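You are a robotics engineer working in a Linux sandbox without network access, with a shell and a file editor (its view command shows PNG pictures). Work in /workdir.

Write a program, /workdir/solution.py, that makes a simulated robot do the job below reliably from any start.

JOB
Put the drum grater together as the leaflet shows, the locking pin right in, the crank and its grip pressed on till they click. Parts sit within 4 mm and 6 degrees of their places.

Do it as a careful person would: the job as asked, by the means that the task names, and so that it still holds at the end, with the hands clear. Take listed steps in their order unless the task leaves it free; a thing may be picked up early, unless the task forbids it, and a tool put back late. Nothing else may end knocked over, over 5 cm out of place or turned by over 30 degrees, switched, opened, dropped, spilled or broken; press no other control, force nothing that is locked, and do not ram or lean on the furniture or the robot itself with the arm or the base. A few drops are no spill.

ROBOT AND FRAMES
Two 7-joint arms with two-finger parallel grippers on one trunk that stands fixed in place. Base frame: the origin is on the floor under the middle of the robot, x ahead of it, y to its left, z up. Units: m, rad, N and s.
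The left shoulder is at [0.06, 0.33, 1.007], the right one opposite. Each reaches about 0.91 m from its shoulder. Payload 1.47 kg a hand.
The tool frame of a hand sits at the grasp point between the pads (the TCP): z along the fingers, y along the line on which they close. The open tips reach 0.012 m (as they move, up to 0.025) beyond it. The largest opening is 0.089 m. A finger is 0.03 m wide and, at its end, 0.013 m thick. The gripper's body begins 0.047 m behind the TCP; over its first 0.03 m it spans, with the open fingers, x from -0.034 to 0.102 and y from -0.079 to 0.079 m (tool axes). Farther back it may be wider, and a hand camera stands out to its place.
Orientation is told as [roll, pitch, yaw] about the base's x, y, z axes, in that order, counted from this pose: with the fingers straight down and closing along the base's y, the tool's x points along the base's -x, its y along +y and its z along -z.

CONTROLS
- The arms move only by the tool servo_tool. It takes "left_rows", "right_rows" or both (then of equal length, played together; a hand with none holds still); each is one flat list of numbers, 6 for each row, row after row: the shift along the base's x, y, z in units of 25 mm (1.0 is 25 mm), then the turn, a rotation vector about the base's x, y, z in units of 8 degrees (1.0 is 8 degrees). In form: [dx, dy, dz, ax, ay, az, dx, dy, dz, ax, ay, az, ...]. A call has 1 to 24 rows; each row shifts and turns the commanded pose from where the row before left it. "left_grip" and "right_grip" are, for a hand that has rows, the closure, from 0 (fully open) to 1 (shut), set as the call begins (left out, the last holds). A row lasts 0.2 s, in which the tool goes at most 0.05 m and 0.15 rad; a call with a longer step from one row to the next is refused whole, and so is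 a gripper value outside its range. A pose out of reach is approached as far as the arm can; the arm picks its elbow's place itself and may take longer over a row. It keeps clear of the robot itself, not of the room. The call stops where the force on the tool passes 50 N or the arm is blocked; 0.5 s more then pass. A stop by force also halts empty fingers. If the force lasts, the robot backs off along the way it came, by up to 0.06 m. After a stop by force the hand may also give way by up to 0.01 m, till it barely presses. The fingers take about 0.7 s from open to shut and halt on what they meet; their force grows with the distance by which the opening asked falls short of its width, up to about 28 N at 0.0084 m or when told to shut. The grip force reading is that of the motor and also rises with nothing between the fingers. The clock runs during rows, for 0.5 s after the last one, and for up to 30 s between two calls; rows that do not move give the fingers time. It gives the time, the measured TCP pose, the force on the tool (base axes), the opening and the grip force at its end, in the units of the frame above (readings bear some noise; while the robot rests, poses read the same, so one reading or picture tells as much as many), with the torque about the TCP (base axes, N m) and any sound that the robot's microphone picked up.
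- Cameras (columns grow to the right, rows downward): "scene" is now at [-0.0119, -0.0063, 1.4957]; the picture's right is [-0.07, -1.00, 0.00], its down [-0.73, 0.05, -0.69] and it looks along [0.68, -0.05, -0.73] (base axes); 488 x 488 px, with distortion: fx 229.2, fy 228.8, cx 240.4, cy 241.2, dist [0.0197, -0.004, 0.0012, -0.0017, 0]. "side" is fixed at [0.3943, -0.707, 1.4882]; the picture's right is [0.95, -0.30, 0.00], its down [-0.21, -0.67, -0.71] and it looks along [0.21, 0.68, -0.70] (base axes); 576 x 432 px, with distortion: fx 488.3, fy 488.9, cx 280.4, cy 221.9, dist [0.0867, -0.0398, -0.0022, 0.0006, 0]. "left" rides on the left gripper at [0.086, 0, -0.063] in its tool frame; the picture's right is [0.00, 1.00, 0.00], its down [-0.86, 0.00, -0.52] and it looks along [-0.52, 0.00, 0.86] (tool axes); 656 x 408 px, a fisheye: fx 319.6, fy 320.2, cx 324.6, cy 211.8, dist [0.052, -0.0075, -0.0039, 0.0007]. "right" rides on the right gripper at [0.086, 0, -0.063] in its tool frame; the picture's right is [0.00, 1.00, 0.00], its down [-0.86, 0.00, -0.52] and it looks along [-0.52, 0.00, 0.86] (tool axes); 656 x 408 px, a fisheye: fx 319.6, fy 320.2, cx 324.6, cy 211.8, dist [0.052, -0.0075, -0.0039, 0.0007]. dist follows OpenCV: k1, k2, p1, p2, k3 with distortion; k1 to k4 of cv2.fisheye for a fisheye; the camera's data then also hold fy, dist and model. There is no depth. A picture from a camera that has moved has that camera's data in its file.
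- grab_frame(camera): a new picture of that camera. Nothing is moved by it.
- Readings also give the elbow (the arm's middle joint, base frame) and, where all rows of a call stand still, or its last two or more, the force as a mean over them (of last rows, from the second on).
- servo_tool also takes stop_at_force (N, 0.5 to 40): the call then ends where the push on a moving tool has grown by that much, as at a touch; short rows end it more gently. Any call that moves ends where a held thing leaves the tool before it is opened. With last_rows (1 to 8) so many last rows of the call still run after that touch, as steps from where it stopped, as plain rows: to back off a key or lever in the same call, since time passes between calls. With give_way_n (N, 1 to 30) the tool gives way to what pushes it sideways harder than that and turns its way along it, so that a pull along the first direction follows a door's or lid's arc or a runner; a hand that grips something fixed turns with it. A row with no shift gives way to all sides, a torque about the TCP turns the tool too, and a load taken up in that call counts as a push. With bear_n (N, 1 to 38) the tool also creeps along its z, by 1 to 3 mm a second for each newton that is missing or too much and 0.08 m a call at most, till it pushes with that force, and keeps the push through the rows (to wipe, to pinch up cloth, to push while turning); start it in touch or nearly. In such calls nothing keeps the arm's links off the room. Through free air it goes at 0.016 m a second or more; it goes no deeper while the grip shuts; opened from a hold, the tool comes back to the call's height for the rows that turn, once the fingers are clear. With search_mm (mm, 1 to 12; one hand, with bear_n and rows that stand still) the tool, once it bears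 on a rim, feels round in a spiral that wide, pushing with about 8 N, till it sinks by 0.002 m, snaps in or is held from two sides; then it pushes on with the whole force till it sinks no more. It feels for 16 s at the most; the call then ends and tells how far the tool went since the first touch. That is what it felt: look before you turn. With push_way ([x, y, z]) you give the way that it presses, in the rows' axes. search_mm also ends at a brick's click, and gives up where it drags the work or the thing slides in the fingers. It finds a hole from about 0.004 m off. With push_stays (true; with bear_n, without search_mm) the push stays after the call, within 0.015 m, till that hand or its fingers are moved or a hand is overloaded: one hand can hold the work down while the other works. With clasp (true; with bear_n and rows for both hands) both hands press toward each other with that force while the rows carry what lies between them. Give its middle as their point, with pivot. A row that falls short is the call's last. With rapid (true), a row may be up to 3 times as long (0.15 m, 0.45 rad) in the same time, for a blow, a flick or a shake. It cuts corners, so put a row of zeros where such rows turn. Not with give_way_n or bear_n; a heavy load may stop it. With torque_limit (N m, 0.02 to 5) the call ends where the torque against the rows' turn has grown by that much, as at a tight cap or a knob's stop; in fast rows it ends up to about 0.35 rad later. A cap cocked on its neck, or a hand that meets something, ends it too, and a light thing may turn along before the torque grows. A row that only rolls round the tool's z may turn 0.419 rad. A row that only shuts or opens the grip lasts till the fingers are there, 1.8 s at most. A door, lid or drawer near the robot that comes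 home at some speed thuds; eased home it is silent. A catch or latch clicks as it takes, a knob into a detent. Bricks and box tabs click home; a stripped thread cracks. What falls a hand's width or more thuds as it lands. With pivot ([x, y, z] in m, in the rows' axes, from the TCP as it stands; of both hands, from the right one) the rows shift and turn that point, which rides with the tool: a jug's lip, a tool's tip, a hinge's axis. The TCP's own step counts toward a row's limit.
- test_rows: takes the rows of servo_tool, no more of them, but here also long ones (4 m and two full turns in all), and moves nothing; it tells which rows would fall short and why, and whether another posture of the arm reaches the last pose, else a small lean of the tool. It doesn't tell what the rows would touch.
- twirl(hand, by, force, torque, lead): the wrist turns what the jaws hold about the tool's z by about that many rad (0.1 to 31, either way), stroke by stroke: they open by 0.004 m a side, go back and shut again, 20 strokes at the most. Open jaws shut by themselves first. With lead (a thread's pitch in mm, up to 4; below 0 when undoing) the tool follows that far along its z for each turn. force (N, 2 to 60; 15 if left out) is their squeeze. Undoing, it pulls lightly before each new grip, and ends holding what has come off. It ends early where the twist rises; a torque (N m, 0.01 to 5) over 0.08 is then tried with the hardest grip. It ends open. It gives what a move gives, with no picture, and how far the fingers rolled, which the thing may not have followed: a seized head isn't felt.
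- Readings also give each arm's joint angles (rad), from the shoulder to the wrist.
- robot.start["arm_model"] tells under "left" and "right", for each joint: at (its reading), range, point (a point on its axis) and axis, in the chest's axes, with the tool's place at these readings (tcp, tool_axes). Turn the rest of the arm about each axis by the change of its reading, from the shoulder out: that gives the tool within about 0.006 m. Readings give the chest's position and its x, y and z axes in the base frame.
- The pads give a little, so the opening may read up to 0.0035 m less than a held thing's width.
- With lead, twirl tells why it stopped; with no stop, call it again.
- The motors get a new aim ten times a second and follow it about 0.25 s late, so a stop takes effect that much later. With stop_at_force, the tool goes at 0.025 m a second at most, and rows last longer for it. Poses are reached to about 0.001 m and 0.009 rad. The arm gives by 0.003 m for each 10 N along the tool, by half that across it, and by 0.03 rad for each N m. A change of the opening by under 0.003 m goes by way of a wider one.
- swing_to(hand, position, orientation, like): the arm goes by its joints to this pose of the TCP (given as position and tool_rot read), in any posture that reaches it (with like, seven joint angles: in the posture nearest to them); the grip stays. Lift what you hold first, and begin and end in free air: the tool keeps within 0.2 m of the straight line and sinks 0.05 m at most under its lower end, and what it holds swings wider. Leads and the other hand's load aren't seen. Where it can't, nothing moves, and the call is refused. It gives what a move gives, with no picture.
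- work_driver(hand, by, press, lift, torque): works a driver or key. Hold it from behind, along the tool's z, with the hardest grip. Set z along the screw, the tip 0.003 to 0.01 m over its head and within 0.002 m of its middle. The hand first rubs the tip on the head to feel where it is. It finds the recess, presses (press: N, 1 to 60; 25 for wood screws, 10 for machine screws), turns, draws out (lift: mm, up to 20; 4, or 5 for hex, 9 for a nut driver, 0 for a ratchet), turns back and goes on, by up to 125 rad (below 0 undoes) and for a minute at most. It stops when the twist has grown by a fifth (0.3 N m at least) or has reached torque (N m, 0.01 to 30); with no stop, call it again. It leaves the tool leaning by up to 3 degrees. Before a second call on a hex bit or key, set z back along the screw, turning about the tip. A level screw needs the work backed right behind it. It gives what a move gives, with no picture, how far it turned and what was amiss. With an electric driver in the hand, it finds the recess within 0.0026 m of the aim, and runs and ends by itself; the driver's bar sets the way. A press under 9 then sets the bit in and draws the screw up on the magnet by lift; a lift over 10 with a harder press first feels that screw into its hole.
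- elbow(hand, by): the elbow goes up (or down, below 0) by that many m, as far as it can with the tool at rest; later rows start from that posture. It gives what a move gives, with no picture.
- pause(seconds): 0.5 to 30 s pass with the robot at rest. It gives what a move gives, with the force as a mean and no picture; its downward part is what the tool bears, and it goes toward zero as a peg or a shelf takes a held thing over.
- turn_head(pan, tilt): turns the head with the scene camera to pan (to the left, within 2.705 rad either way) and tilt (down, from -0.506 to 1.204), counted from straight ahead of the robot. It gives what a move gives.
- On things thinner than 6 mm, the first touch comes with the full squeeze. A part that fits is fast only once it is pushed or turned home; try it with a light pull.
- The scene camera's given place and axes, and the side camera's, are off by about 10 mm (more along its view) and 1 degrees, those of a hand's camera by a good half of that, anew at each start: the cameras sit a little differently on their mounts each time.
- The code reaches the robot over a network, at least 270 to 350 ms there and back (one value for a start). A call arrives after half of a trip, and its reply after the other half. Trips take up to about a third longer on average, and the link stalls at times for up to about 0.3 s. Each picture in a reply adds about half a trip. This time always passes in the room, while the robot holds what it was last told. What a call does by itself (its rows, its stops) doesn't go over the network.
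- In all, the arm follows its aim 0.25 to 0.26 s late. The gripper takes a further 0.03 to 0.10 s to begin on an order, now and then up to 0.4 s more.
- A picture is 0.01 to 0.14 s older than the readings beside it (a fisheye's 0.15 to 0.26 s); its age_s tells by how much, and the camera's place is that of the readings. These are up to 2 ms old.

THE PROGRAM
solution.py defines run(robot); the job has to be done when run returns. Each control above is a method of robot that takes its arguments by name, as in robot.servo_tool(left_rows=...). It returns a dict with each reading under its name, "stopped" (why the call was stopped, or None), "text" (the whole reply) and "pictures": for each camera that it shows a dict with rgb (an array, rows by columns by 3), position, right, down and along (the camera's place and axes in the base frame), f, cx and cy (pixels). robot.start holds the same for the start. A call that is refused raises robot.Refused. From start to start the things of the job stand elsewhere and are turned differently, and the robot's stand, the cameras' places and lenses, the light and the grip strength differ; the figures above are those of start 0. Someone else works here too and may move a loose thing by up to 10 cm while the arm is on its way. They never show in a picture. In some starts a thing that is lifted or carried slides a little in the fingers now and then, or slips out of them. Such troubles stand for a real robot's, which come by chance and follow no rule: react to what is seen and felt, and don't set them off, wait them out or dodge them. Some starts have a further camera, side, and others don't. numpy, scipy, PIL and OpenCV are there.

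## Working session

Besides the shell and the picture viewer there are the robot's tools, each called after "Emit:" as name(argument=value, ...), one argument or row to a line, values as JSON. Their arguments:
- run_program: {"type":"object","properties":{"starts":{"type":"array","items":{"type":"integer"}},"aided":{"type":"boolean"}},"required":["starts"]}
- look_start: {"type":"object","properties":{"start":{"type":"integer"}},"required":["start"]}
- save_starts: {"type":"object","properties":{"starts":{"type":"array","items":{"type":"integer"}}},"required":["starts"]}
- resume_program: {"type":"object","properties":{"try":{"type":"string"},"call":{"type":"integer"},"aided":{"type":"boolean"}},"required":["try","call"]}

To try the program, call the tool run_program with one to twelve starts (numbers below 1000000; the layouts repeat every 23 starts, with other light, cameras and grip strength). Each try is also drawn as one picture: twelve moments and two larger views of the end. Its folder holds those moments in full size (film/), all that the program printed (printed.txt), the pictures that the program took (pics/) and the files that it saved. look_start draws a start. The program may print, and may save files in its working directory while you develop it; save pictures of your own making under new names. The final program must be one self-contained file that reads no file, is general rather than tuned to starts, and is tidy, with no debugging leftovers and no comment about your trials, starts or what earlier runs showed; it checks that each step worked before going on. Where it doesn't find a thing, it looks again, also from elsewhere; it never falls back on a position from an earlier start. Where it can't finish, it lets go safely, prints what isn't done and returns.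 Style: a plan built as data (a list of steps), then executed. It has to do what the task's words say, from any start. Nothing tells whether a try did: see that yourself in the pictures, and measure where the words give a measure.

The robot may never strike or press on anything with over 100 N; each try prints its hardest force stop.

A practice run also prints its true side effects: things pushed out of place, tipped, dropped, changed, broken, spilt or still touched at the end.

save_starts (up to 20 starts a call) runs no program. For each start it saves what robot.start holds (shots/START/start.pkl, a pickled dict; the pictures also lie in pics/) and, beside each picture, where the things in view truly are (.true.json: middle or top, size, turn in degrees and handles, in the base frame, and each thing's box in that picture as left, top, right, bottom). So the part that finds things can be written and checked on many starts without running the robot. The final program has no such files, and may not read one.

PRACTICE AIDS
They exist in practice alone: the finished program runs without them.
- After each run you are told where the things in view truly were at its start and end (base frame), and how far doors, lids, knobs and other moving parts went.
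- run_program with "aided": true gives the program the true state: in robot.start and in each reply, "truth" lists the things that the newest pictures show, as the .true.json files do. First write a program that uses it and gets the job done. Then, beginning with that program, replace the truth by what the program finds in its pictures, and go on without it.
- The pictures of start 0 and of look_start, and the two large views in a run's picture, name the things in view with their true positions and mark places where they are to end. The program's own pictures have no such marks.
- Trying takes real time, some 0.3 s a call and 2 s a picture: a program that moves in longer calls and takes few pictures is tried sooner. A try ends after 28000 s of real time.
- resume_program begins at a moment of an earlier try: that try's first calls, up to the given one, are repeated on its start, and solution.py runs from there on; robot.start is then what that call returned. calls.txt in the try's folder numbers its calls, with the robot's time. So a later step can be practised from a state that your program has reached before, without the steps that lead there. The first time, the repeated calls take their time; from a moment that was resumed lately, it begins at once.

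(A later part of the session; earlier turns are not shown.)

```bash
cd /workdir; cat src/f_*.py src/g_*.py
```

```text
# ------------------------------------------------------------------- scene

TRAYS = ("left tray", "right tray")
SURE = 0.6
SEATED = 0.48
BELIEVABLE = 0.42
PLAUSIBLE = 0.33
LEANING = (20, 20, 8, 10, 10, 20)
LEANS = [np.eye(4)] + [tip(degrees) for tip in (rx, ry) for degrees in (20, -20, 40, -40)]
SLIDES = ([at(x, 0, z) for x, z in ((0, 0), (6, 0), (-6, 0), (0, 6), (0, -5), (0, 12))]
          + [ry(pitch) for pitch in (8, -8, 18, -18)])
SKEWS = [at(0, 0, z) @ rx(roll) @ ry(pitch) for z in (0, 6) for roll, pitch in (
    (0, 0), (8, 0), (-8, 0), (16, 0), (-16, 0), (24, 0), (-24, 0), (0, 30), (0, -30), (0, 45), (0, -45))]


def shape_of(name):
    return SHAPES[name.split()[-1]]


def nearest_views(views, point, count=5):
    showing = [view for view in views if view.shows(view.pixel(point[None]))[0]] or views
    return sorted(showing, key=lambda view: length(view.eye - point))[:count]


def merit(part, guess):
    """How well a guess bears out the part's edges and colour; nothing if there is none, or it sinks into the table."""
    if guess.pose is None or part.bottom(guess.pose) < TABLE - 5 * MM:
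        return 0
    return guess.score * (0.5 + 0.5 * min(1, tinted(part, guess.pose, guess.views) / 0.7))


class Scene:
    """Where everything is believed to be.

    poses: the things on the table; views: the pictures that showed them there; seats: the fitted parts,
    in the foot's frame; marks: the first sightings, which the cameras are calibrated on;
    handled: the parts that may no longer lie the way they were laid out; whereabouts: the poses that parts last had.
    """

    def __init__(self, mounts):
        self.mounts = mounts
        self.poses = {}
        self.views = {}
        self.seats = {}
        self.marks = {}
        self.handled = set()
        self.whereabouts = {}
        self.close_ups = Counter()
        self.footprints = []
        self.cradles = []

    def loose(self):
        return [name for name in PARTS if name in self.poses and name != "foot" and name not in self.seats]

    def pose(self, name):
        return self.poses["foot"] @ self.seats[name] if name in self.seats else self.poses[name]

    def clouds(self, skip=()):
        clouds = {name: apply(self.pose(name), shape_of(name).cloud)
                  for name in {*self.poses, *self.seats} if name not in skip}
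        return {name: cloud[cloud[:, 2] > TABLE + 2 * TRAY_FLOOR] if name in TRAYS else cloud
                for name, cloud in clouds.items()}

    def beyond_rim(self, places):
        """The distance of places from the nearest tray's rim; below 0 on a tray."""
        distances = []
        for name in TRAYS:
            pose = self.poses[name]
            outside = np.abs((places - pose[:2, 3]) @ pose[:2, :2]) - [0.111, 0.151]
            distances.append(np.linalg.norm(np.maximum(outside, 0), axis=-1) + np.minimum(outside.max(-1), 0))
        return np.min(distances, 0) - 0.017

    def floor(self, places):
        return TABLE + TRAY_FLOOR * (self.beyond_rim(places) < 0)

    def on_table(self, places):
        """How far places lie inside the hull of all that was seen standing on the table."""
        hull = cv2.convexHull(np.vstack(self.footprints).astype(np.float32))
        return np.array([cv2.pointPolygonTest(hull, (float(x), float(y)), True) for x, y in places])

    def covers(self, skip, held=()):
        """The triangles that may hide a part: the assembly's, and those of held (name, pose) pairs."""
        pairs = [(name, self.pose(name)) for name in ("foot", *self.seats) if name not in skip] + list(held)
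        return np.vstack([apply(pose, SHAPES[name].triangles) for name, pose in pairs if not SHAPES[name].clear]
                         + [np.zeros((0, 3, 3))])

    def take_in(self, views):
        """Finds the trays, the leaflet and the foot, and calibrates the cameras on them."""
        atlas = Atlas(views, (0.3, -0.75), (1.15, 0.65), 5 * MM)
        level, ahead = np.zeros(atlas.size, int), atlas.places()[..., 0]
        trays = [pose for _, pose in atlas.match(SHAPES["tray"], UPRIGHT, 180, level, ahead < 0.95, 2)]
        behind = ahead - np.mean([pose[0, 3] for pose in trays]) - 0.24
        found = dict(zip(TRAYS, sorted(trays, key=lambda pose: -pose[1, 3])))
        found["foot"] = atlas.match(SHAPES["foot"], UPRIGHT, 360, level, behind < -0.03, 1)[0][1]
        guesses = {name: Guess(shape_of(name), pose, views) for name, pose in found.items()}
        fit(list(guesses.values()), (8, 8, 6, 4, 3, 2, 1.5), self.mounts)
        pose = atlas.match(SHAPES["leaflet"], rz(-20), 40, level, np.abs(behind) < 0.13, 1)[0][1]
        guesses["leaflet"] = Guess(SHAPES["leaflet"], pose, views)
        fit([guesses["leaflet"]], (8, 6, 4, 3, 2))
        for view in views:
            view.remask()
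        for name, guess in guesses.items():
            if guess.score < BELIEVABLE:
                raise Setback(f"the {name} was not found")
        for name, guess in guesses.items():
            self.poses[name], self.views[name] = guess.pose, views

    def calibrate(self, views):
        """Refines the cameras and all poses together, and notes the table's known extent."""
        self.marks = {name: Guess(shape_of(name), pose, nearest_views(views, pose[:3, 3], 8))
                      for name, pose in self.poses.items() if name != "leaflet"}
        fit(list(self.marks.values()), (2, 1.5, 1.1, 0.9), self.mounts)
        for name, guess in self.marks.items():
            self.poses[name] = guess.pose
            cloud = apply(guess.pose, guess.shape.cloud)
            self.footprints.append(cloud[cloud[:, 2] < TABLE + 0.015, :2])
        self.footprints.append(apply(self.poses["leaflet"], np.array([[0, -0.21, 0], [0, 0.21, 0]]))[:, :2])
        self.cradles = [self.poses[name][:2, 3] for name in ("drum", "grip") if name in self.poses]

    def recalibrate(self, name, view):
        """Adds one of a camera's first near views to the calibration, if its part has not moved yet."""
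        mark = self.marks.get(name)
        if mark and self.close_ups[view.hand] < 3 and apart(mark.pose, self.poses[name])[0] < 3 * MM:
            self.close_ups[view.hand] += 1
            mark.views.append(view)
            fit(list(self.marks.values()), (3, 2, 1.3, 0.9), self.mounts)

    def atlas(self, views, around=None, reach=0.15):
        far = self.poses["leaflet"][0, 3] + 0.1
        low, high = ((0.33, -0.72), (far, 0.66)) if around is None else (around[:2] - reach, around[:2] + reach)
        return Atlas(views, low, high, 2.5 * MM)

    def candidates(self, name, atlas, rests, lifts=(0,), count=None, margin=np.inf):
        """Poses in which the part might lie in one of these ways, best first.

        lifts: how many of the atlas's layers it may lie above the table or tray; count: poses for each way;
        margin: how far it may lie outside the table's known extent, unless it shows its colour.
        """
        part, places = PARTS[name], np.dstack([atlas.places(), np.zeros(atlas.size)])
        local = apply(inv(self.poses["leaflet"]), places)
        allowed = (local[..., 0] < 0) | (np.abs(local[..., 1]) > 0.21)
        floors = (self.beyond_rim(places[..., :2]) < 0).astype(int)
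        if part.colour:
            painted = sum(atlas.painted(part.colour, TABLE + height) > 0.3 for height in (0.012, 0.028, 0.05, 0.08))
            allowed &= cv2.dilate(painted.astype(np.uint8), np.ones((15, 15))) > 0
        if margin < np.inf and part.colour in (None, "grey"):
            allowed &= self.on_table(places[..., :2].reshape(-1, 2)).reshape(atlas.size) > -margin
        count = count or (18 if atlas.views[1:] else 6)
        found = [match for (rest, span), lift in itertools.product(rests, lifts)
                 for match in atlas.match(part.shape, rest, span, np.maximum(floors, lift), allowed, count)]
        return [pose for score, pose in sorted(found, key=lambda match: -match[0]) if score > 0]

    def best_fit(self, name, poses, views, slack=Guess.slack):
        """The best of these poses once fitted, with the part's doubles ruled in or out."""
        part = PARTS[name]

        def fitted(guesses, blurs):
            for guess in guesses:
                fit([guess], blurs)
                guess.pose = part.levelled(guess.pose)
            return sorted(guesses, key=lambda guess: -merit(part, guess))

        guesses = [Guess(part.shape, pose, nearest_views(views, apply(pose, part.shape.middle)), slack)
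                   for pose in poses]
        if not guesses:
            return Guess(part.shape, None, [])
        if slack is LEANING:
            guesses = fitted(guesses, (6, 4, 3))[:10]
        best = fitted(guesses, (4, 2.5, 1.5, 1))[0]
        lowest_allowed = part.bottom(best.pose) - 5 * MM
        doubles = [pose for pose in (best.pose @ turned for turned in part.doubles) if pose[2, 2] > -0.7
                   and 0 < part.bottom(pose) - lowest_allowed < (np.inf if slack is LEANING else 10 * MM)]
        if not doubles:
            return best
        return max(fitted([replace(best, pose=pose) for pose in (best.pose, *doubles)], (2, 1.3, 0.9, 0.9)),
                   key=lambda guess: guess.evidence + hollowness(part, guess.pose, guess.views))

    def search(self, name, atlas, poses):
        """The best pose, and its merit, for a part that lies as laid out: at one of these poses or elsewhere."""
        best = self.best_fit(name, poses + self.candidates(name, atlas, PARTS[name].rests), atlas.views)
        return best.pose, merit(PARTS[name], best)

    def search_fallen(self, name, views, poses, near):
        """The same for a part that may have fallen: it may lie flat in any way, or lean on something near."""
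        part, ways = PARTS[name], PARTS[name].rests + PARTS[name].falls
        known = [(shape_of(other), self.pose(other)) for other in {*self.poses, *self.seats} - {name}]
        blind = [view.blind_to(known) for view in views]
        poses = poses + self.candidates(name, self.atlas(blind, None if views[1:] else near), ways, margin=0.035)

        def rated(best):
            if best.pose is None:
                return None, 0
            whole = replace(best, views=nearest_views(views, best.centre), covers=self.covers(()))
            fit([whole], (2, 1.3, 1))
            far = np.clip(length((whole.centre - near)[:2]) / 0.2 - 1, 0, 1)
            return whole.pose, (merit(part, best) + merit(part, whole)) / 2 - 0.08 * far

        flat = rated(self.best_fit(name, poses, blind))
        if views[1:] and flat[1] < 0.68:
            leans = [(part.resting(lean @ way), 360) for way, _ in ways for lean in LEANS]
            poses = poses[:8] + self.candidates(name, self.atlas(blind, near), leans, range(0, 18, 3), 1, 0.035)[:70]
        else:
            poses = poses[:1]
        leaning = rated(self.best_fit(name, poses + [flat[0]] * (flat[1] > SEATED), blind, LEANING))
        return leaning if leaning[1] > flat[1] + 0.03 else flat

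    def find_parts(self, atlas):
        """Finds the loose parts, first those that lie as they were laid out, and gives each find's merit."""
        names = [name for name in PARTS if name != "foot" and name not in self.seats]
        before = {name: [self.lose(name, self.poses[name])] if name in self.poses else [] for name in names}
        merits = {}
        for name in names:
            self.views[name] = atlas.views
            if name not in self.handled:
                pose, belief = self.search(name, atlas, before[name])
                if belief > (SURE if self.marks else BELIEVABLE):
                    self.poses[name], merits[name] = pose, belief
        for name in sorted(set(names) - set(merits), key=lambda name: (not before[name], name)):
            near = self.whereabouts.get(name, self.poses["foot"])[:3, 3]
            pose, merits[name] = self.search_fallen(name, atlas.views, before[name], near) if self.marks else (None, 0)
            if merits[name] > (BELIEVABLE if PARTS[name].colour in (None, "grey") else PLAUSIBLE):
                self.poses[name] = pose
                self.handled.add(name)
        return merits

    def lies_at(self, name, pose):
        """Whether a loose part is believed to have about this pose."""
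        if name not in self.poses:
            return False
        metres, degrees = apart(pose @ PARTS[name].twin_nearest(pose, self.poses[name]), self.poses[name])
        return metres < 5 * MM and degrees < 10

    def lose(self, name, pose):
        """Forgets where a loose part lies, but not the pose that it last had."""
        self.poses.pop(name, None)
        self.whereabouts[name] = pose
        return pose

    def in_place(self, name, view):
        """The part's fit to a view where it is believed to lie, and whether that bears the belief out."""
        guess = Guess(SHAPES[name], self.poses[name], [view], slack=(1.5, 1.5, 0.01, 0.01, 0.01, 1.5))
        fit([guess], (5, 3, 2, 1.3, 1))
        return guess, merit(PARTS[name], guess) > PLAUSIBLE and apart(guess.pose, self.poses[name])[0] < 4 * MM

    def confirm(self, name, view):
        """Refines a part's pose from a near view, and tells whether it lies about where it was."""
        part, before = PARTS[name], self.poses[name]
        still, unmoved = self.in_place(name, view)
        if not unmoved or merit(part, still) < SURE:
            finds = [self.search(name, self.atlas([view], before[:3, 3]), [still.pose])]
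            if name in self.handled and not unmoved:
                finds.append(self.search_fallen(name, [view], [still.pose], before[:3, 3]))
            pose, belief = max(finds, key=lambda find: find[1])
            if belief < (PLAUSIBLE if unmoved else BELIEVABLE):
                raise Setback(f"the {name} is not where it was")
            if not unmoved or belief > merit(part, still) + 0.1:
                self.poses[name], self.views[name] = pose, [view]
                return False
        self.recalibrate(name, view)
        self.views[name] = self.views[name] + [view]
        slack = LEANING if name in self.handled and self.views[name][4:] else Guess.slack
        self.poses[name] = self.best_fit(name, [before], self.views[name], slack).pose
        return apart(self.poses[name], before)[1] < 15

    def fit_held(self, name, hold, view):
        """The part's pose in the tool frame, and the fit's merit; it may have slid between the pads."""
        part = PARTS[name]
        pads = np.array([0, 0, tip_depth(view.opening) - 0.012])

        def fitted(slides, slack):
            guesses = [Guess(part.shape, view.tool @ about(pads, slide) @ hold, [view], slack, view.tool[:3, :3],
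                             pivot=apply(inv(hold), pads)) for slide in slides]
            fit(guesses, (6, 4, 3, 2, 1.3, 1))
            return max(guesses, key=lambda guess: guess.score)

        best = fitted(SLIDES[:1], (1.5, 0.5, 0.6, 0.7, 1.5, 1))
        for slides, slack in ((SLIDES, (2, 0.5, 2, 0.7, 2, 1)), (SKEWS, (3, 3, 3, 3, 3, 3))):
            if slides is SLIDES or best.score < 0.5:
                rival = fitted(slides, slack)
                best = rival if rival.score > best.score + 0.05 else best
        return inv(view.tool) @ best.pose, merit(part, best)

    def refit_foot(self, view):
        """Finds the foot again after it was slid to about where it is believed to be."""
        near = [self.poses["foot"] @ about([0.024, 0, 0], rz(yaw)) for yaw in (0, -6, 6)]
        guesses = [Guess(SHAPES["foot"], pose, [view]) for pose in near]
        fit(guesses, (8, 6, 4, 3, 2, 1.3, 1))
        best = max(guesses, key=lambda guess: guess.score)
        if best.score < BELIEVABLE:
            raise Setback("the foot is not where it was slid to")
        self.poses["foot"], self.views["foot"] = best.pose, [view]

    def fit_assembly(self, views, held=(), skip=(), starts=None, slack=(2, 2, 0.01, 0.01, 0.01, 1)):
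        """Refines the foot's pose from the foot and all that is on it, and tells whether they show."""
        members = {"foot": np.eye(4), **self.seats}
        shape = Shape(*[apply(seat, rings) for name, seat in members.items() for rings in SHAPES[name].lofts
                        if name not in skip and not SHAPES[name].clear], step=3.5 * MM)
        guesses = [Guess(shape, pose, views, slack, covers=self.covers(members, held))
                   for pose in starts or [self.poses["foot"]]]
        fit(guesses, (5, 3, 2, 1.3, 1))
        best = max(guesses, key=lambda guess: guess.score)
        if best.score > PLAUSIBLE:
            self.poses["foot"] = best.pose
        return best.score > PLAUSIBLE

    def find_assembly(self, atlas):
        """Searches the atlas for the foot with what is on it."""
        views = nearest_views(atlas.views, self.poses["foot"][:3, 3], 4)
        starts = [self.poses["foot"], *self.candidates("foot", atlas, PARTS["foot"].rests)[:2]]
        if not self.fit_assembly(views, starts=starts, slack=Guess.slack):
            raise Setback("the foot was not found")
        self.views["foot"] = atlas.views

    def measure(self, name, starts, views, play, held=()):
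        """The best fit of a part on the assembly, from these poses; play: its freedom in the foot's axes."""
        part, covers = PARTS[name], self.covers([name], held)
        play = play if part.hinge is None else (play[0], 0.5, 0.5, 8, 0.5, 0.5)
        guesses = [Guess(part.shape, pose, views, play, self.poses["foot"][:3, :3], covers, part.hinge)
                   for pose in starts]
        if len(guesses) > 4:
            fit(guesses, (6, 4))
            guesses = guesses[:1] + sorted(guesses[1:], key=lambda guess: -guess.score)[:3]
        fit(guesses, (4, 3, 2, 1.3, 1))
        return max(guesses, key=lambda guess: guess.score + 0.03 * (guess is guesses[0]))

    def seat(self, step):
        return self.pose(step.on) @ step.seat if step.on in self.seats else self.poses["foot"] @ step.home

    def way(self, step):
        return self.poses["foot"][:3, :3] @ step.way

    def sight_seat(self, step, view, held):
        """Where a view shows the step's seat to be, going by the part that it is on, which may lean."""
        if not self.fit_assembly([view], held):
            raise Setback("the foot is not where it was")
        base = self.measure(step.on, [self.pose(step.on)], [view], (1.2, 1.2, 0.01, 0.2, 0.2, 1.5), held)
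        return base.pose @ step.seat if base.score > BELIEVABLE else self.seat(step)

    def sight_part(self, step, views):
        """The pose that fits a part best in its seat or on the way in, how far off it is, and its merit."""
        name, part = step.part, PARTS[step.part]
        self.fit_assembly(views, [(name, self.seat(step))] * (part.hinge is None), [name])
        seat = self.seat(step)
        starts = [shifted(seat, -self.way(step) * back * MM) for back in range(0, int(step.mouth) + 1, 5)]
        if part.hinge is not None:
            starts = [start @ twin for start in starts[:3:2] for twin in part.twins]
        best = self.measure(name, starts, views, (*np.where(step.way, 2.5, 0.8), 1.5, 1.5, 1.5))
        return best.pose, length(best.centre - replace(best, pose=seat).centre), merit(part, best)

# --------------------------------------------------------------------- rig

FINGERS_DOWN = np.diag([-1.0, 1.0, -1.0])


class Rig:
    """The robot's controls in terms of poses.

    aim: each hand's commanded pose; holds: the width that a hand has between its fingers;
    clicked: the parts that were heard to click.
    """

    def __init__(self, robot):
        self.robot, self.reading = robot, robot.start
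        self.holds, self.pressed, self.clicked = {}, None, set()
        self.aim = {hand: self.pose(hand) for hand in HANDS}
        self.mounts = {hand: np.eye(4) for hand in HANDS}

    def pose(self, hand):
        turned = Rotation.from_euler("xyz", self.reading[hand + "_tool_rot"]).as_matrix()
        return frame(self.reading[hand + "_position"], turned @ FINGERS_DOWN)

    def opening(self, hand):
        return min(OPEN, max(0, self.reading[hand + "_grip_width"]))

    def twist(self, hand):
        return np.degrees(self.reading[hand + "_joint angles"][6])

    def force(self, hand):
        return np.array(self.reading[hand + "_ft_force"])

    def call(self, control, **arguments):
        """Runs a control, and tells whether it was stopped early."""
        try:
            self.reading = getattr(self.robot, control)(**arguments)
        except self.robot.Refused as refusal:
            raise Setback(f"{control} was refused: {refusal}") from None
        if any(text.startswith("heard") and ("snap" in text or "click" in text)
               for text in self.reading["text"].splitlines()):
            self.clicked.add(self.pressed)
        return self.reading["stopped"]

    def listen_for(self, name):
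        """From now on a click is taken to be this part's."""
        self.pressed = name
        self.clicked.discard(name)

    def rows(self, hand, poses):
        return [float(value) for before, after in zip([self.aim[hand], *poses], poses)
                for value in np.r_[(after - before)[:3, 3] / 0.025, rotvec(after @ inv(before)) / np.radians(8)]]

    def follow(self, paths, opening=None, **options):
        """Plays a path for each given hand together, and tells why they stopped, if they did."""
        count = max(len(poses) for poses in paths.values())
        paths = {hand: [*poses, *[poses[-1]] * (count - len(poses))] for hand, poses in paths.items()}
        if opening is not None:
            options.update({hand + "_grip": float(np.clip(1 - opening / OPEN, 0, 1)) for hand in paths})
        for first in range(0, count, 24):
            piece = {hand: poses[first:first + 24] for hand, poses in paths.items()}
            stopped = self.call("servo_tool", **{hand + "_rows": self.rows(hand, piece[hand]) for hand in piece},
                                **options)
            yielding = stopped or "bear_n" in options or "give_way_n" in options
            for hand in HANDS if stopped else piece:
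                self.aim[hand] = self.pose(hand) if yielding else piece[hand][-1]
            self.check_holds()
            if stopped:
                return stopped
        return None

    def check_holds(self):
        for hand, width in self.holds.items():
            left = f"({hand} hand): the held thing left" in str(self.reading["stopped"])
            if left or self.opening(hand) < width - GIVE:
                del self.holds[hand]
                raise Setback(f"the part slipped in the {hand} hand")

    def go(self, hand, goal, step=0.02, **options):
        return self.follow({hand: line(self.aim[hand], goal, step)}, **options)

    def stay(self, hand, rows=1, **options):
        return self.follow({hand: [self.aim[hand]] * rows}, **options)

    def reaches(self, hand, poses):
        picked = np.unique(np.linspace(0, len(poses) - 1, 24).round().astype(int))
        try:
            reply = self.robot.test_rows(**{hand + "_rows": self.rows(hand, [poses[i] for i in picked])})
        except self.robot.Refused:
            return False
        return "fall short" not in reply["text"]

    def raise_elbow(self, hand):
        """Lifts an elbow that has drifted aside, so that the arm stays above what stands beside the robot."""
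        _, lean, swivel = self.reading[hand + "_joint angles"][:3]
        if abs(swivel) > 0.7 or abs(np.sin(lean) * np.sin(swivel)) > 0.12:
            self.call("elbow", hand=hand, by=0.3)

    def wound(self, hand):
        return abs(self.reading[hand + "_joint angles"][2]) > 1.6

    def unwind(self, hand, pose):
        """Takes the pose by the joints, in the arm's plain elbow-up posture, if there is a way."""
        angles = Rotation.from_matrix(pose[:3, :3] @ FINGERS_DOWN).as_euler("xyz")
        with suppress(Setback):
            self.call("swing_to", hand=hand, position=pose[:3, 3].tolist(), orientation=angles.tolist(),
                      like=[0, 0, 0, 1.87, 0, 1.27, float(np.radians(wrist(hand, pose)[1]))])
        self.aim[hand] = self.pose(hand)

    def look(self, *hands):
        """A view from each given hand, once the arms have settled."""
        self.call("pause", seconds=0.5)
        self.check_holds()
        views = []
        for hand in hands:
            self.aim[hand] = self.pose(hand)
            views.append(self.view(hand, self.robot.grab_frame(camera=hand)))
        return views

    def view(self, hand, reply):
        return View(reply["pictures"][hand], hand, self.pose(hand), self.opening(hand), self.mounts)
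```

```bash
cd /workdir; cat src/h_*.py
```

```text
# ----------------------------------------------------------------- planner

STANDOFF = 65
LIFT = 0.02


@dataclass
class Move:
    """A hand's way of taking a part to a target; entry leads from there back to where it lines up.

    final: the target is the part's seat; tips: the part will tip over from there into a rest.
    """
    part: str
    hand: str
    grasp: Grasp
    target: np.ndarray
    entry: np.ndarray
    cost: float = 0
    blockers: set = frozenset()
    sweep: list = ()
    final: bool = False
    tips: bool = False


def backed(poses, millimetres):
    return poses @ at(0, 0, -millimetres)


def hindrance(blockers):
    """The price of moving things out of the way first; it is higher for those that may roll."""
    return sum(15 if PARTS[name].twins is SPINS else 6 for name in blockers)


def worst_strain(hand, *poses):
    return np.max([strain(hand, each) for each in poses], 0)


def cheapest(costs, count):
    return np.argsort(costs)[:min(count, np.isfinite(costs).sum())]


def prospects(part, poses, goals, hands, final):
    """About what it costs to take a part on from each of these poses to the best of the goals."""
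    best = np.full(len(poses), np.inf)
    for hand in hands:
        costs = np.where(part.rough & final, np.inf, part.costs + strain(hand, goals[:, None] @ part.tools).min(0))
        usable = cheapest(costs + tilt_cost(part.tools[:, :3, 2] @ poses[0, 2, :3]), 40)
        picks = poses[:, None] @ part.tools[usable]
        costs = costs[usable] + worst_strain(hand, picks, backed(picks, STANDOFF))
        best = np.minimum(best, costs.min(1, initial=np.inf))
    return best


class Planner:
    """Chooses hands, grasps, spots and routes that are in reach and clear of everything."""

    def __init__(self, scene):
        self.scene = scene
        self.failures = Counter()

    def hits(self, sweep, clouds, close=()):
        """The things that a sweep comes too near; those named close may be passed narrowly."""
        def margin(name):
            return MM * (1.2 if name in close else 15 if name == "leaflet" else 3 if name in TRAYS else 6)
        return {name for name, cloud in clouds.items() if gap(sweep, cloud, margin(name)) < margin(name)}

    def scrapes(self, hand, pose, width):
        return lowest(arm_sweep(hand, [pose], width))[0] < self.scene.floor(pose[:2, 3]) + MM

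    def pick_sweep(self, hand, pose, grasp):
        return (arm_sweep(hand, [backed(pose, back) for back in (STANDOFF, 40, 20, 0)], grasp.opening)
                + arm_sweep(hand, [shifted(pose, UP * LIFT)], grasp.width))

    def choose(self, name, pose, targets, prices, entry, hands=HANDS, fixed=(), accept=None, final=False):
        """The cheapest move of a part from a pose to one of the targets."""
        part, scene = PARTS[name], self.scene
        clouds, assembly = scene.clouds(skip=[name]), ["foot", *scene.seats]
        movable = set(scene.loose()) - {name, *fixed}
        grasps, picks, options = part.grasps, pose @ part.tools, []
        for hand in hands:
            costs = part.costs + worst_strain(hand, picks, backed(picks, STANDOFF), shifted(picks, UP * LIFT))
            costs += [4 * self.failures[hand, id(grasp)] for grasp in grasps]
            costs[part.rough & final] = np.inf
            usable = cheapest(costs + tilt_cost(targets[:, 2, :3] @ part.tools[:, :3, 2].T).min(0), 150)
            places = targets @ part.tools[usable, None]
            twists = np.abs(wrist(hand, places)[1] - wrist(hand, picks[usable, None])[1])
            total = (costs[usable, None] + prices + 0.003 * twists
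                     + worst_strain(hand, places, shifted(places, entry), backed(places, 40)))
            options += [(total[g, t], hand, usable[g], t) for g in range(len(usable)) for t in cheapest(total[g], 60)]

        @cache
        def picking(hand, g):
            sweep = self.pick_sweep(hand, picks[g], grasps[g])
            closing = arm_sweep(hand, [picks[g]], grasps[g].width + (12 if grasps[g].rough else 4) * MM)
            if (self.scrapes(hand, picks[g], grasps[g].width)
                    or gap(sweep[:2] + closing, apply(pose, part.shape.cloud)) < MM):
                return {name}, []
            return self.hits(sweep, clouds, close=assembly), sweep

        best, tried, refused = None, 0, set()
        for cost, hand, g, t in sorted(options):
            if (best and cost >= best.cost) or tried > 400:
                break
            blockers, sweep = picking(hand, g)
            place = targets[t] @ grasps[g].pose
            if t in refused or not blockers <= movable or (best and cost + hindrance(blockers) >= best.cost):
                continue
            tried += 1
            way_in = [shifted(place, entry * share) for share in (0, 0.2, 0.45, 0.7, 1)]
            way_in += [shifted(way_in[-1], UP * 0.04), backed(place, 20), backed(place, 45)]
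            arm = arm_sweep(hand, way_in, grasps[g].width + MM)
            load = part_sweep(part.shape, np.array(way_in[:6]) @ inv(grasps[g].pose))
            blockers = (blockers | self.hits(arm, clouds, close=assembly)
                        | self.hits(load, {other: clouds[other] for other in scene.loose() if other != name}))
            if (not blockers <= movable or (best and cost + hindrance(blockers) >= best.cost)
                    or self.scrapes(hand, place, grasps[g].width)):
                continue
            if accept and not accept(targets[t]):
                refused.add(t)
                tried += 5
                continue
            best = Move(name, hand, grasps[g], targets[t], entry, cost + hindrance(blockers), blockers,
                        sweep + arm + load, final)
        return best

    def to_seat(self, step, pose, twins=None):
        """The move that takes a part from this pose straight to its seat."""
        targets = self.scene.seat(step) @ np.array(twins or PARTS[step.part].twins)
        return self.choose(step.part, pose, targets, 0, -self.scene.way(step) * step.run * MM, step.hands, final=True)

    def spots(self, name, pose, rest, keep_out, tips):
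        """Free poses on the table or a tray for a part, with a price for each; what rolls is best kept on a tray."""
        scene = self.scene
        cloud = apply(rest, SHAPES[name].cloud)
        spread = np.hypot(cloud[:, 0], cloud[:, 1])
        base = spread[cloud[:, 2] < 0.012].max() + 0.03 * tips
        places = np.mgrid[0.42:0.8:0.025, -0.55:0.56:0.025].reshape(2, -1).T
        taken = [points[:, :2] for points in scene.clouds(skip=[name, *TRAYS]).values()]
        room = cKDTree(np.vstack(taken + scene.cradles)).query(places)[0] - spread.max()
        prices = (2 * np.maximum(1 - room / 0.09, 0) ** 2 + 8 * np.maximum(places[:, 0] - 0.62, 0)
                  + 2 * np.linalg.norm(places - pose[:2, 3], axis=1)
                  + 2 * (PARTS[name].twins is SPINS) * (scene.beyond_rim(places) > 0))
        free = (room > 0.02) & (np.abs(scene.beyond_rim(places)) > base + 0.008) & (scene.on_table(places) > base)
        outline = np.vstack([apply(rz(yaw), cloud[::7]) for yaw in range(0, 360, 45)])
        found = []
        for i in sorted(np.flatnonzero(free), key=prices.__getitem__):
            spot = np.r_[places[i], scene.floor(places[i])]
            if len(found) < 50 and all(length(spot - other) > 0.025 + len(found) * MM for other, _ in found) \
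                    and gap(keep_out, outline + spot) > 0.015:
                found.append((spot, prices[i]))
        return [(frame(spot) @ rz(yaw) @ rest, price) for spot, price in found for yaw in range(0, 360, 30)]

    def to_spot(self, name, pose, turned, keep_out=(), tips=False, onward=None, **options):
        """The move that takes a part from this pose and sets it down somewhere free, turned so.

        onward: the goals that it is to go on to from there, the hands for that, and whether that is final.
        """
        spots = self.spots(name, pose, PARTS[name].resting(turned), keep_out, tips)
        if not spots:
            return None
        targets, prices = (np.array(column) for column in zip(*spots))
        if onward:
            prices += prospects(PARTS[name], targets, *onward)
        move = self.choose(name, pose, targets, prices, UP * 0.025, **options)
        return move and replace(move, tips=tips)

    def righting(self, name, pose):
        """The move that stands a fallen part up, or brings it a stage nearer to that."""
        part = PARTS[name]
        for turns, tips in (([rest for rest, _ in part.rests], False), (part.stages, True)):
            moves = [self.to_spot(name, pose, turned, tips=tips) for turned in turns
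                     if 20 < angle(turned[2, :3], pose[2, :3]) < 120]
            if any(moves):
                return min(filter(None, moves), key=lambda move: move.cost)
        return None

    def unblocking(self, move, keep_out=(), fixed=()):
        """The move itself if nothing is in its way, else one that clears the way for it."""
        if not move.blockers:
            return move
        name, keep_out = min(move.blockers), [*keep_out, *move.sweep]
        pose = self.scene.poses[name]
        tips = all(angle(rest[2, :3], pose[2, :3]) > 10 for rest, _ in PARTS[name].rests)
        aside = self.to_spot(name, pose, pose, keep_out, tips, fixed=[*fixed, move.part])
        if aside is None and not fixed:
            aside = self.to_spot(name, pose, pose, keep_out, tips)
        if aside is None:
            self.failures[move.hand, id(move.grasp)] += 2
            raise Setback(f"the {name} is in the way of the {move.part} and can't be moved")
        return self.unblocking(aside, keep_out, [*fixed, move.part])

    def next_move(self, step):
        """The next move towards seating a part: to its seat, or to where it can be taken anew."""
        name, part, pose = step.part, PARTS[step.part], self.scene.poses[step.part]
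        move, rests = self.to_seat(step, pose), [rest for rest, _ in part.rests]

        def handy(target):
            onward = self.to_seat(step, target)
            return onward is not None and onward.cost < (5 if move else 9)

        if move is None or move.cost > 5 + 3 * bool(move.blockers):
            staged = self.to_spot(name, pose, max(rests, key=lambda rest: rest[2, :3] @ pose[2, :3]), accept=handy,
                                  onward=(self.scene.seat(step) @ np.array(part.twins), step.hands, True))
            if staged and (move is None or staged.cost < move.cost):
                move = staged
        turns = [turned for turned in (*rests, *part.stages) if angle(turned[2, :3], pose[2, :3]) > 20]
        if move is None and turns:
            goals = np.array([frame([0.55, y, TABLE]) @ rz(yaw) @ part.resting(turned)
                              for turned in turns for y in (-0.25, 0.25) for yaw in SQUARE])
            move = self.righting(name, pose) or self.to_spot(
                name, pose, pose, onward=(goals, HANDS, False), accept=lambda target: self.righting(name, target))
        if move is None:
            raise Setback(f"no grasp takes the {name} to its place")
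        return self.unblocking(move)

    def awkwardness(self, feet, steps):
        """How hard the assembly is for the arms with the foot at these poses."""
        total = np.zeros(len(feet))
        for step in steps:
            part = PARTS[step.part]
            tools = (step.home @ np.array(part.twins)[:, None] @ part.tools[part.costs == 0]).reshape(-1, 4, 4)
            tools = tools[tools[:, 2, 2] < -0.85]
            lined_up = shifted(tools, np.multiply(step.way, -step.run * MM))
            for hand in step.hands:
                cost = worst_strain(hand, *(feet[:, None] @ way for way in (tools, lined_up, backed(tools, STANDOFF))))
                total += np.minimum(cost.min(1), 12 if len(step.hands) > 1 else 100) / len(step.hands)
        return total

    def work_spots(self, steps):
        """Poses for the foot between the trays, best first, each with its cost."""
        scene, now = self.scene, self.scene.poses["foot"]
        middle = np.mean([scene.poses[name][1, 3] for name in TRAYS])
        feet = [frame([x, middle + y, TABLE]) @ rz(yaw) for x in np.arange(0.48, 0.72, 0.02)
                for y in np.arange(-0.06, 0.061, 0.02) for yaw in (-110, -100, -90, -80, -70)]
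        outline = SHAPES["foot"].lofts[0][0]
        feet = [pose for pose in feet if scene.on_table(apply(pose, outline[::3])[:, :2]).min() > -0.005
                and scene.beyond_rim(apply(pose, outline)[:, :2]).min() > 0.02]
        costs = self.awkwardness(np.array([now] + feet), steps)
        costs[0] += np.inf if abs(heading(now) + 90) > 24 else 0
        costs[1:] += [1.5 + 3 * apart(now, pose)[0] + abs(heading(pose) + 90) / 30 for pose in feet]
        costs += 10 * np.maximum(0.16 - scene.on_table([pose[:2, 3] for pose in [now] + feet]), 0)
        return sorted(zip(costs, [now] + feet), key=lambda spot: spot[0])

    def foot_move(self, steps):
        """The move that slides the foot to a work spot, and its path; None if it stands well."""
        scene, now = self.scene, self.scene.poses["foot"]
        spots = self.work_spots(steps)
        if spots[0][1] is now:
            return None, []
        clouds, movable = scene.clouds(skip=["foot"]), set(scene.loose())
        outline, best = SHAPES["foot"].lofts[0][0], (None, [])
        for grasps in (KEYS, PARTS["foot"].grasps):
            for cost, goal in spots[:25]:
                if grasps is not KEYS:
                    goal = frame(goal[:3, 3], now[:3, :3])
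                for via in (goal, frame(goal[:3, 3], now[:3, :3]), frame(now[:3, 3], goal[:3, :3])):
                    path = np.array([now] + line(now, via, 0.008, 0.08) + line(via, goal, 0.008, 0.08))
                    rims = np.vstack([apply(pose, outline) for pose in path[2:]])[:, :2]
                    if scene.beyond_rim(rims).min() < min(0.008, scene.beyond_rim(apply(now, outline)[:, :2]).min()):
                        continue
                    price = cost + 0.01 * len(path)
                    for hand, grasp in itertools.product(HANDS, grasps):
                        tools = path @ grasp.pose
                        total = price + grasp.cost + 4 * self.failures[hand, id(grasp)] + worst_strain(
                            hand, tools, backed(tools, STANDOFF)).max()
                        if (total >= (best[0].cost if best[0] else np.inf)
                                or np.abs(np.unwrap(wrist(hand, tools)[1], period=360)).max() > 160
                                or grasps is not KEYS and gap(self.pick_sweep(hand, tools[0], grasp)[:2],
                                                              apply(now, SHAPES["foot"].cloud)) < MM):
                            continue
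                        sweep = arm_sweep(hand, tools[::3], grasp.opening) + part_sweep(SHAPES["foot"], path[2::2])
                        blockers = self.hits(sweep, clouds) - set(TRAYS)
                        total += hindrance(blockers) if blockers <= movable else np.inf
                        if total < (best[0].cost if best[0] else np.inf):
                            best = Move("foot", hand, grasp, goal, UP, total, blockers, sweep, True), path
            if best[0]:
                return best
        raise Setback("the foot can't be brought within reach")

    def routes(self, hand, start, twist, goal, opening, load=None):
        """Paths over the things on the table, the one that suits the wrist first; a load is kept low."""
        name, hold = load or (None, None)
        cloud = np.vstack([np.zeros((0, 3)), *self.scene.clouds(skip=[name]).values()])

        def sweep(poses):
            return arm_sweep(hand, poses, opening) + (part_sweep(SHAPES[name], poses @ hold) if load else [])

        overhung = gap(sweep(np.array(line(start, shifted(start, UP * 0.15), 0.02))), cloud) < 2 * MM
        lead = [start, *line(start, backed(start, 50), 0.01)] if overhung else [start]
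        start, ends = lead[-1], (lead[-1][2, 3], goal[2, 3])

        def route(long_way):
            poses = np.array([start, *line(start, goal, 0.03 if load else 0.04, 0.135, long_way)])
            heights = np.full(len(poses), min(ends) if load else max(*ends, TABLE + 0.16))
            order = np.arange(len(poses))
            slope = 2 * length((goal - start)[:2, 3]) / order[-1]
            ramps = slope * np.maximum(np.abs(order - order[:, None]) - 1, 0)
            for _ in range(3):
                poses[:, 2, 3] = heights
                poses = pulled_in(hand, poses)
                rises = rise(sweep(poses), cloud, 0.013 if load else 0.02)
                needed = np.minimum(heights + rises, max(ends) + 0.2) * (rises > 0)
                heights = np.max([heights, ends[0] - slope * order, ends[1] - slope * order[::-1],
                                  *(needed - ramps).T], 0)
                heights = np.minimum(np.maximum.accumulate(heights), np.maximum.accumulate(heights[::-1])[::-1])
            poses[:, 2, 3] = heights
            poses = [*lead[1:], *line(start, poses[0], 0.025), *poses[1:], *line(poses[-1], goal, 0.02)]
            poses = [lead[0], *pulled_in(hand, poses)]
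            return [pose for before, after in zip(poses, poses[1:]) for pose in line(before, after, 0.048, 0.145)]

        short = route(False)
        twists = np.unwrap([twist, *wrist(hand, np.array(short))[1]], period=360)
        if abs(twists[-1]) < 184:
            yield short
        if abs(twists[-1]) > 165:
            yield route(True)
        if abs(twists[-1]) >= 184:
            yield short
```

```bash
cd /workdir; sed -n 1,300p src/i_*.py
```

```text
# --------------------------------------------------------------------- job

@dataclass
class Step:
    """One picture of the leaflet.

    seat: where the part (or the hand that presses) ends, in the frame of the part it goes on;
    way: how it goes in, in the foot's axes;
    run and mouth: mm before the seat where it lines up and where it may first touch;
    force: the push (N) that it may take; play: how far (mm) from its seat it may show;
    until: it is pushed until it is "felt", until it "clicks", or until it is "near" and sinks the rest by itself;
    brace: a part that the other hand holds meanwhile; finish: what the hand does before it lets go;
    eye: the height (mm) from which it is looked at from the side; checks: the parts that a check looks at.
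    """
    part: str
    action: str = "insert"
    on: str = "foot"
    seat: np.ndarray = None
    way: tuple = (0, 0, -1)
    run: float = 0
    mouth: float = 0
    force: float = 7
    play: float = 4
    hands: tuple = HANDS
    until: str = "felt"
    brace: str = None
    finish: str = None
    eye: float = 240
    checks: tuple = ()

    @property
    def home(self):
        """The seat in the foot's frame."""
        return self.seat if self.on == "foot" else STEPS[self.on].home @ self.seat


PLAN = [
    Step("foot", "slide"),
    Step("tub", seat=at(-58, 0, 16), run=40, mouth=6, force=5),
    Step("column", seat=at(24, 0, 16), run=44, mouth=28),
    Step("housing", on="column", seat=at(0, 0, 64), run=48, mouth=32),
    Step("pin", on="housing", seat=at(0, -15, 15.5) @ rz(90), way=(0, 1, 0), run=72, mouth=47),
    Step("drum", on="housing", seat=at(0, 0, 65.6), way=(1, 0, 0), run=126, mouth=82, force=5, play=8,
         hands=("left",)),
    Step("crank", on="drum", seat=at(71, 0, -31.3), way=(-1, 0, 0), run=37, mouth=21, force=10, play=7,
         hands=("right",), until="clicks", brace="drum"),
    Step("grip", on="crank", seat=at(20.4, 0, -31), way=(-1, 0, 0), run=38, mouth=22, play=8,
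         hands=("right",), until="clicks", finish="hang_crank"),
    Step("drum right in", "press", on="housing", seat=tool(np.array([-82.5, 0, 99]) * MM, 180), way=(1, 0, 0),
         run=22, mouth=14, force=5, hands=("left",)),
    Step("pin right in", "press", on="housing", seat=tool(np.array([0, -75.5, 31]) * MM, -90, -12), way=(0, 1, 0),
         run=20, mouth=14, force=5),
    Step("hopper", on="housing", seat=at(0, 0, 107), run=30, mouth=13, force=6, eye=300),
    Step("pusher", on="housing", seat=at(0, 0, 88), run=68, mouth=33, force=5, play=6, until="near", eye=320),
    Step("crank straight down", "plumb", on="housing", seat=at(91, 0, 3.3) @ PARTS["grip"].grasps[0].pose, play=2.5,
         hands=("right",)),
    Step("look at the top", "check", hands=("right",), eye=310, checks=("hopper", "pusher")),
    Step("look at the sides", "check", checks=("tub", "pin", "drum", "crank", "grip")),
]
STEPS = {step.part: step for step in PLAN}
FITTINGS = [step for step in PLAN if step.action == "insert"]
ATTEMPTS = 6
NUDGES = np.array([(0, 0), (0, 2), (2, 0), (-2, 0), (0, -2), (0, 4), (2, 2), (-2, 2), (2, -2), (-2, -2)]) * MM


def seeing(position, azimuth, tilt):
    """The tool pose that puts the hand's camera at this position."""
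    pose = tool((0, 0, 0), azimuth, tilt)
    return shifted(pose, position - (pose @ CAMERA)[:3, 3])


def lookouts(*stations):
    """Poses for both hands, from (x, y, z, azimuth, tilt) of the left camera."""
    return [{hand: seeing(np.array([x, y * SIDE[hand], z]), azimuth * SIDE[hand], tilt) for hand in HANDS}
            for x, y, z, azimuth, tilt in stations]


SURVEYS = [
    lookouts((0.56, 0.15, 1.11, -90, 31), (0.72, 0.15, 1.11, -25, 35), (0.72, 0.42, 1.11, 5, 35),
             (0.50, 0.42, 1.11, 15, 35)),
    lookouts((0.48, 0.16, 1.08, -70, 25), (0.66, 0.18, 1.1, -70, 31), (0.75, 0.3, 1.08, -10, 40),
             (0.66, 0.52, 1.08, 30, 40), (0.53, 0.33, 1.08, 0, 30)),
]
HOME = SURVEYS[0][-1]


def other(hand):
    return HANDS[1 - HANDS.index(hand)]


class Job:
    """Carries out the steps.

    loads: by hand, the part it holds and that part's pose in the tool frame;
    brought: the parts that were on their way to the assembly; started: those that lie on it but are not home;
    missed: those that the fingers did not find there; passed: the steps done that fit no part.
    """

    def __init__(self, robot):
        self.rig = Rig(robot)
        self.scene = Scene(self.rig.mounts)
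        self.planner = Planner(self.scene)
        self.loads = {}
        self.brought = set()
        self.started = set()
        self.missed = set()
        self.passed = set()
        self.setbacks = Counter()
        self.first_views = [self.rig.view(hand, robot.start) for hand in HANDS]

    # moving about

    def route(self, hand, goal, opening, then=()):
        rig = self.rig
        for poses in self.planner.routes(hand, rig.aim[hand], rig.twist(hand), goal, max(opening, rig.opening(hand)),
                                         self.loads.get(hand)):
            if rig.reaches(hand, [*poses, *then]):
                return poses
        return None

    def unwind(self, hand, twist, opening):
        """Resets the arm's posture, at a place where its upper arm stands upright."""
        rig, aside = self.rig, np.array([0.535, 0.33 * SIDE[hand], 1.02])
        upright = (turn(swing(rig.aim[hand][:3, 2], -UP)) @ rig.aim[hand])[:3, :3]
        retreat = self.route(hand, frame(aside, upright), opening)
        rig.follow({hand: retreat or line(rig.aim[hand], pulled_in(hand, shifted(rig.aim[hand], UP * 0.1)))})
        rig.raise_elbow(hand)
        rig.unwind(hand, tool(aside, SIDE[hand] * np.clip(twist, -140, 140)))

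    def checked_route(self, hand, goal, opening, then=()):
        """A route that the arm can follow, if need be after unwinding it."""
        self.rig.raise_elbow(hand)
        poses = None if self.rig.wound(hand) else self.route(hand, goal, opening, then)
        if poses is None:
            self.unwind(hand, wrist(hand, goal)[1], opening)
            poses = self.route(hand, goal, opening, then)
        if poses is None:
            raise Setback(f"the {hand} arm can't get there")
        return poses

    def travel(self, goals, opening=None, then=()):
        """Takes hands to their goals over everything on the table."""
        paths = {hand: self.checked_route(hand, goal, opening or 0, then) for hand, goal in goals.items()}
        stopped = self.rig.follow(paths, opening)
        for hand, goal in goals.items():
            metres, degrees = apart(self.rig.pose(hand), goal)
            if stopped or metres > 0.02 or degrees > 6:
                raise Setback(f"the {hand} hand did not arrive: {stopped}")

    def go_home(self, *hands):
        away = [hand for hand in hands if apart(self.rig.aim[hand], HOME[hand])[0] > 0.02]
        for hand in away:
            self.travel({hand: HOME[hand]})

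    # looking

    def survey(self, stations):
        """Looks the whole table over with both hands, and gives the merit of each loose part's find."""
        scene, views = self.scene, self.first_views
        self.first_views = []
        for goals in stations:
            self.travel(goals, OPEN)
            views += self.rig.look(*HANDS)
        if not scene.marks:
            scene.take_in(views)
            merits = scene.find_parts(scene.atlas(views))
            scene.calibrate(views)
            return merits
        atlas = scene.atlas(views)
        scene.find_assembly(atlas)
        for step in reversed(FITTINGS):
            uppermost = step.part in scene.seats and all(STEPS[name].on != step.part for name in scene.seats)
            if step.part in self.started or uppermost and not self.inspect(step, views, SEATED):
                scene.lose(step.part, scene.seat(step))
        self.started.clear()
        merits = scene.find_parts(atlas)
        self.find_fitted(views, merits)
        return merits

    def find_fitted(self, views, merits):
        """Looks which parts are on the assembly after all; merits: those of their finds elsewhere."""
        for step in FITTINGS:
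            if step.part in self.brought - set(self.scene.seats) and step.on in ("foot", *self.scene.seats):
                least = SURE if step.part in self.missed else SEATED if PARTS[step.part].hinge is None else PLAUSIBLE
                self.inspect(step, views, least, merits.get(step.part, 0))

    def side_views(self, step, *hands):
        """Two views of the step's place on the assembly from each hand's own side."""
        views = []
        for hand, way in itertools.product(hands, (-1, 1)):
            self.go_home(other(hand))
            end = rz(90 + 90 * SIDE[hand]) @ seeing(np.array([191, 45 * way, step.eye]) * MM, 25 * way, -12)
            self.travel({hand: self.scene.poses["foot"] @ at(24, 0, 0) @ end}, OPEN)
            views += self.rig.look(hand)
        return views

    def inspect(self, step, views, least=PLAUSIBLE, rival=0):
        """Tells whether the views show the part home, and notes if it is partly in.

        least: the merit that this takes; rival: the merit of the part's find as a loose one.
        """
        scene, name = self.scene, step.part
        self.started.discard(name)
        scene.seats.pop(name, None)
        pose, off, belief = scene.sight_part(step, nearest_views(views, scene.seat(step)[:3, 3], 4))
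        if belief < least or (belief < rival and not scene.lies_at(name, pose)):
            return False
        if off > step.play * MM or (step.until == "clicks" and name not in self.rig.clicked):
            self.started.add(name)
            scene.poses[name] = pose
            return False
        scene.seats[name] = step.home if PARTS[name].hinge is None else inv(scene.poses["foot"]) @ pose
        scene.poses.pop(name, None)
        return True

    # handling parts

    def hover(self, hand, pose, grasp):
        """Brings the open hand over a part at this pose."""
        goal = pose @ grasp.pose
        self.travel({hand: backed(goal, STANDOFF)}, grasp.opening, [goal])

    def approach(self, move):
        """Brings the hand over the part, and tells whether the part still lies as the move expects."""
        self.go_home(other(move.hand))
        self.hover(move.hand, self.scene.poses[move.part], move.grasp)
        return self.scene.confirm(move.part, *self.rig.look(move.hand))

    def reach_down(self, hand, goal):
        """Brings the open fingers round a part, and tells whether they got there."""
        rig, start = self.rig, pulled_in(hand, backed(goal, STANDOFF - 10))
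        rig.follow({hand: line(rig.aim[hand], start, 0.005, 0.04) + line(start, goal, 0.005)}, stop_at_force=7)
        return apart(rig.pose(hand), goal)[0] < 3.5 * MM

    def key_in(self, hand, goal):
        """Sets the shut fingers into the foot's socket, like a square key, and tells whether they got in."""
        rig = self.rig
        if rig.go(hand, backed(goal, 26), 0.005, stop_at_force=10):
            return False
        rig.stay(hand, 5, bear_n=15, search_mm=3)
        entered = rig.pose(hand)[2, 3] < goal[2, 3] + 4 * MM
        rig.go(hand, backed(rig.aim[hand], 4), 0.002)
        return entered

    def shut(self, hand, name, pose, grasp):
        """Shuts the fingers on the part at this pose, and tells whether they have it and nothing else."""
        rig = self.rig
        for _ in range(2):
            missed = (inv(rig.pose(hand)) @ pose @ grasp.pose)[:3, 3] * [1, 0, 1]
            rig.stay(hand, opening=0)
            self.scene.handled |= {name} - {"foot"}
            if grasp.fits(rig.opening(hand)):
                self.loads[hand], rig.holds[hand] = (name, frame(missed) @ inv(grasp.pose)), grasp.width
                return True
            rig.stay(hand, opening=grasp.opening)
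            rig.go(hand, backed(rig.aim[hand], 1.5))
        return False

    def take(self, move):
        """Takes hold of a loose part. If it is not where it was seen, the hand backs off and finds it again."""
        rig, scene, hand, name, grasp = self.rig, self.scene, move.hand, move.part, move.grasp
        goal = scene.poses[name] @ grasp.pose
        arrived = self.reach_down(hand, goal) if grasp.width else self.key_in(hand, goal)
        if (arrived and scene.in_place(name, *rig.look(hand))[1]
                and (not grasp.width or self.shut(hand, name, scene.poses[name], grasp))):
            return True
        rig.go(hand, pulled_in(hand, backed(goal, STANDOFF)), 0.01)
        rig.go(hand, pulled_in(hand, shifted(rig.aim[hand], UP * 0.06)), opening=OPEN)
        if scene.confirm(name, *rig.look(hand)):
            self.planner.failures[hand, id(grasp)] += 1
        return False

    def take_fitted(self, hand, name, pose, grasp):
        """Takes hold of a part on the assembly, from just over it."""
        goal = pose @ grasp.pose
        if not (self.reach_down(hand, goal) and self.shut(hand, name, pose, grasp)):
            self.rig.go(hand, backed(goal, STANDOFF), 0.008)
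            self.planner.failures[hand, id(grasp)] += 1
            self.missed.add(name)
            raise Setback(f"the fingers did not get round the {name}")

    def carry(self, move):
        """Takes the held part to where it lines up; a level entry is come at from further out, which keeps it low."""
        goal, lead = move.target @ inv(self.loads[move.hand][1]), unit(move.entry) * [0.025, 0.025, 0]
        self.travel({move.hand: shifted(goal, move.entry + lead)}, then=[goal])
        if length(lead) > MM:
            self.rig.go(move.hand, shifted(goal, move.entry), 0.008, stop_at_force=10)

    def line_up(self, move, step=None):
        """Corrects by sight how the held part stands before its spot, or the step's seat; gives the tool's goal."""
        rig, scene, hand, name = self.rig, self.scene, move.hand, move.part
        target, twin = move.target, step and PARTS[name].twin_nearest(scene.seat(step), move.target)
        for _ in range(3):
            view, = rig.look(hand)
            hold, score = scene.fit_held(name, self.loads[hand][1], view)
            if score < PLAUSIBLE:
                raise Setback(f"the {name} can't be made out in the fingers")
            self.loads[hand] = name, hold
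            if step:
                target = scene.sight_seat(step, view, [(name, view.tool @ hold)]) @ twin
```

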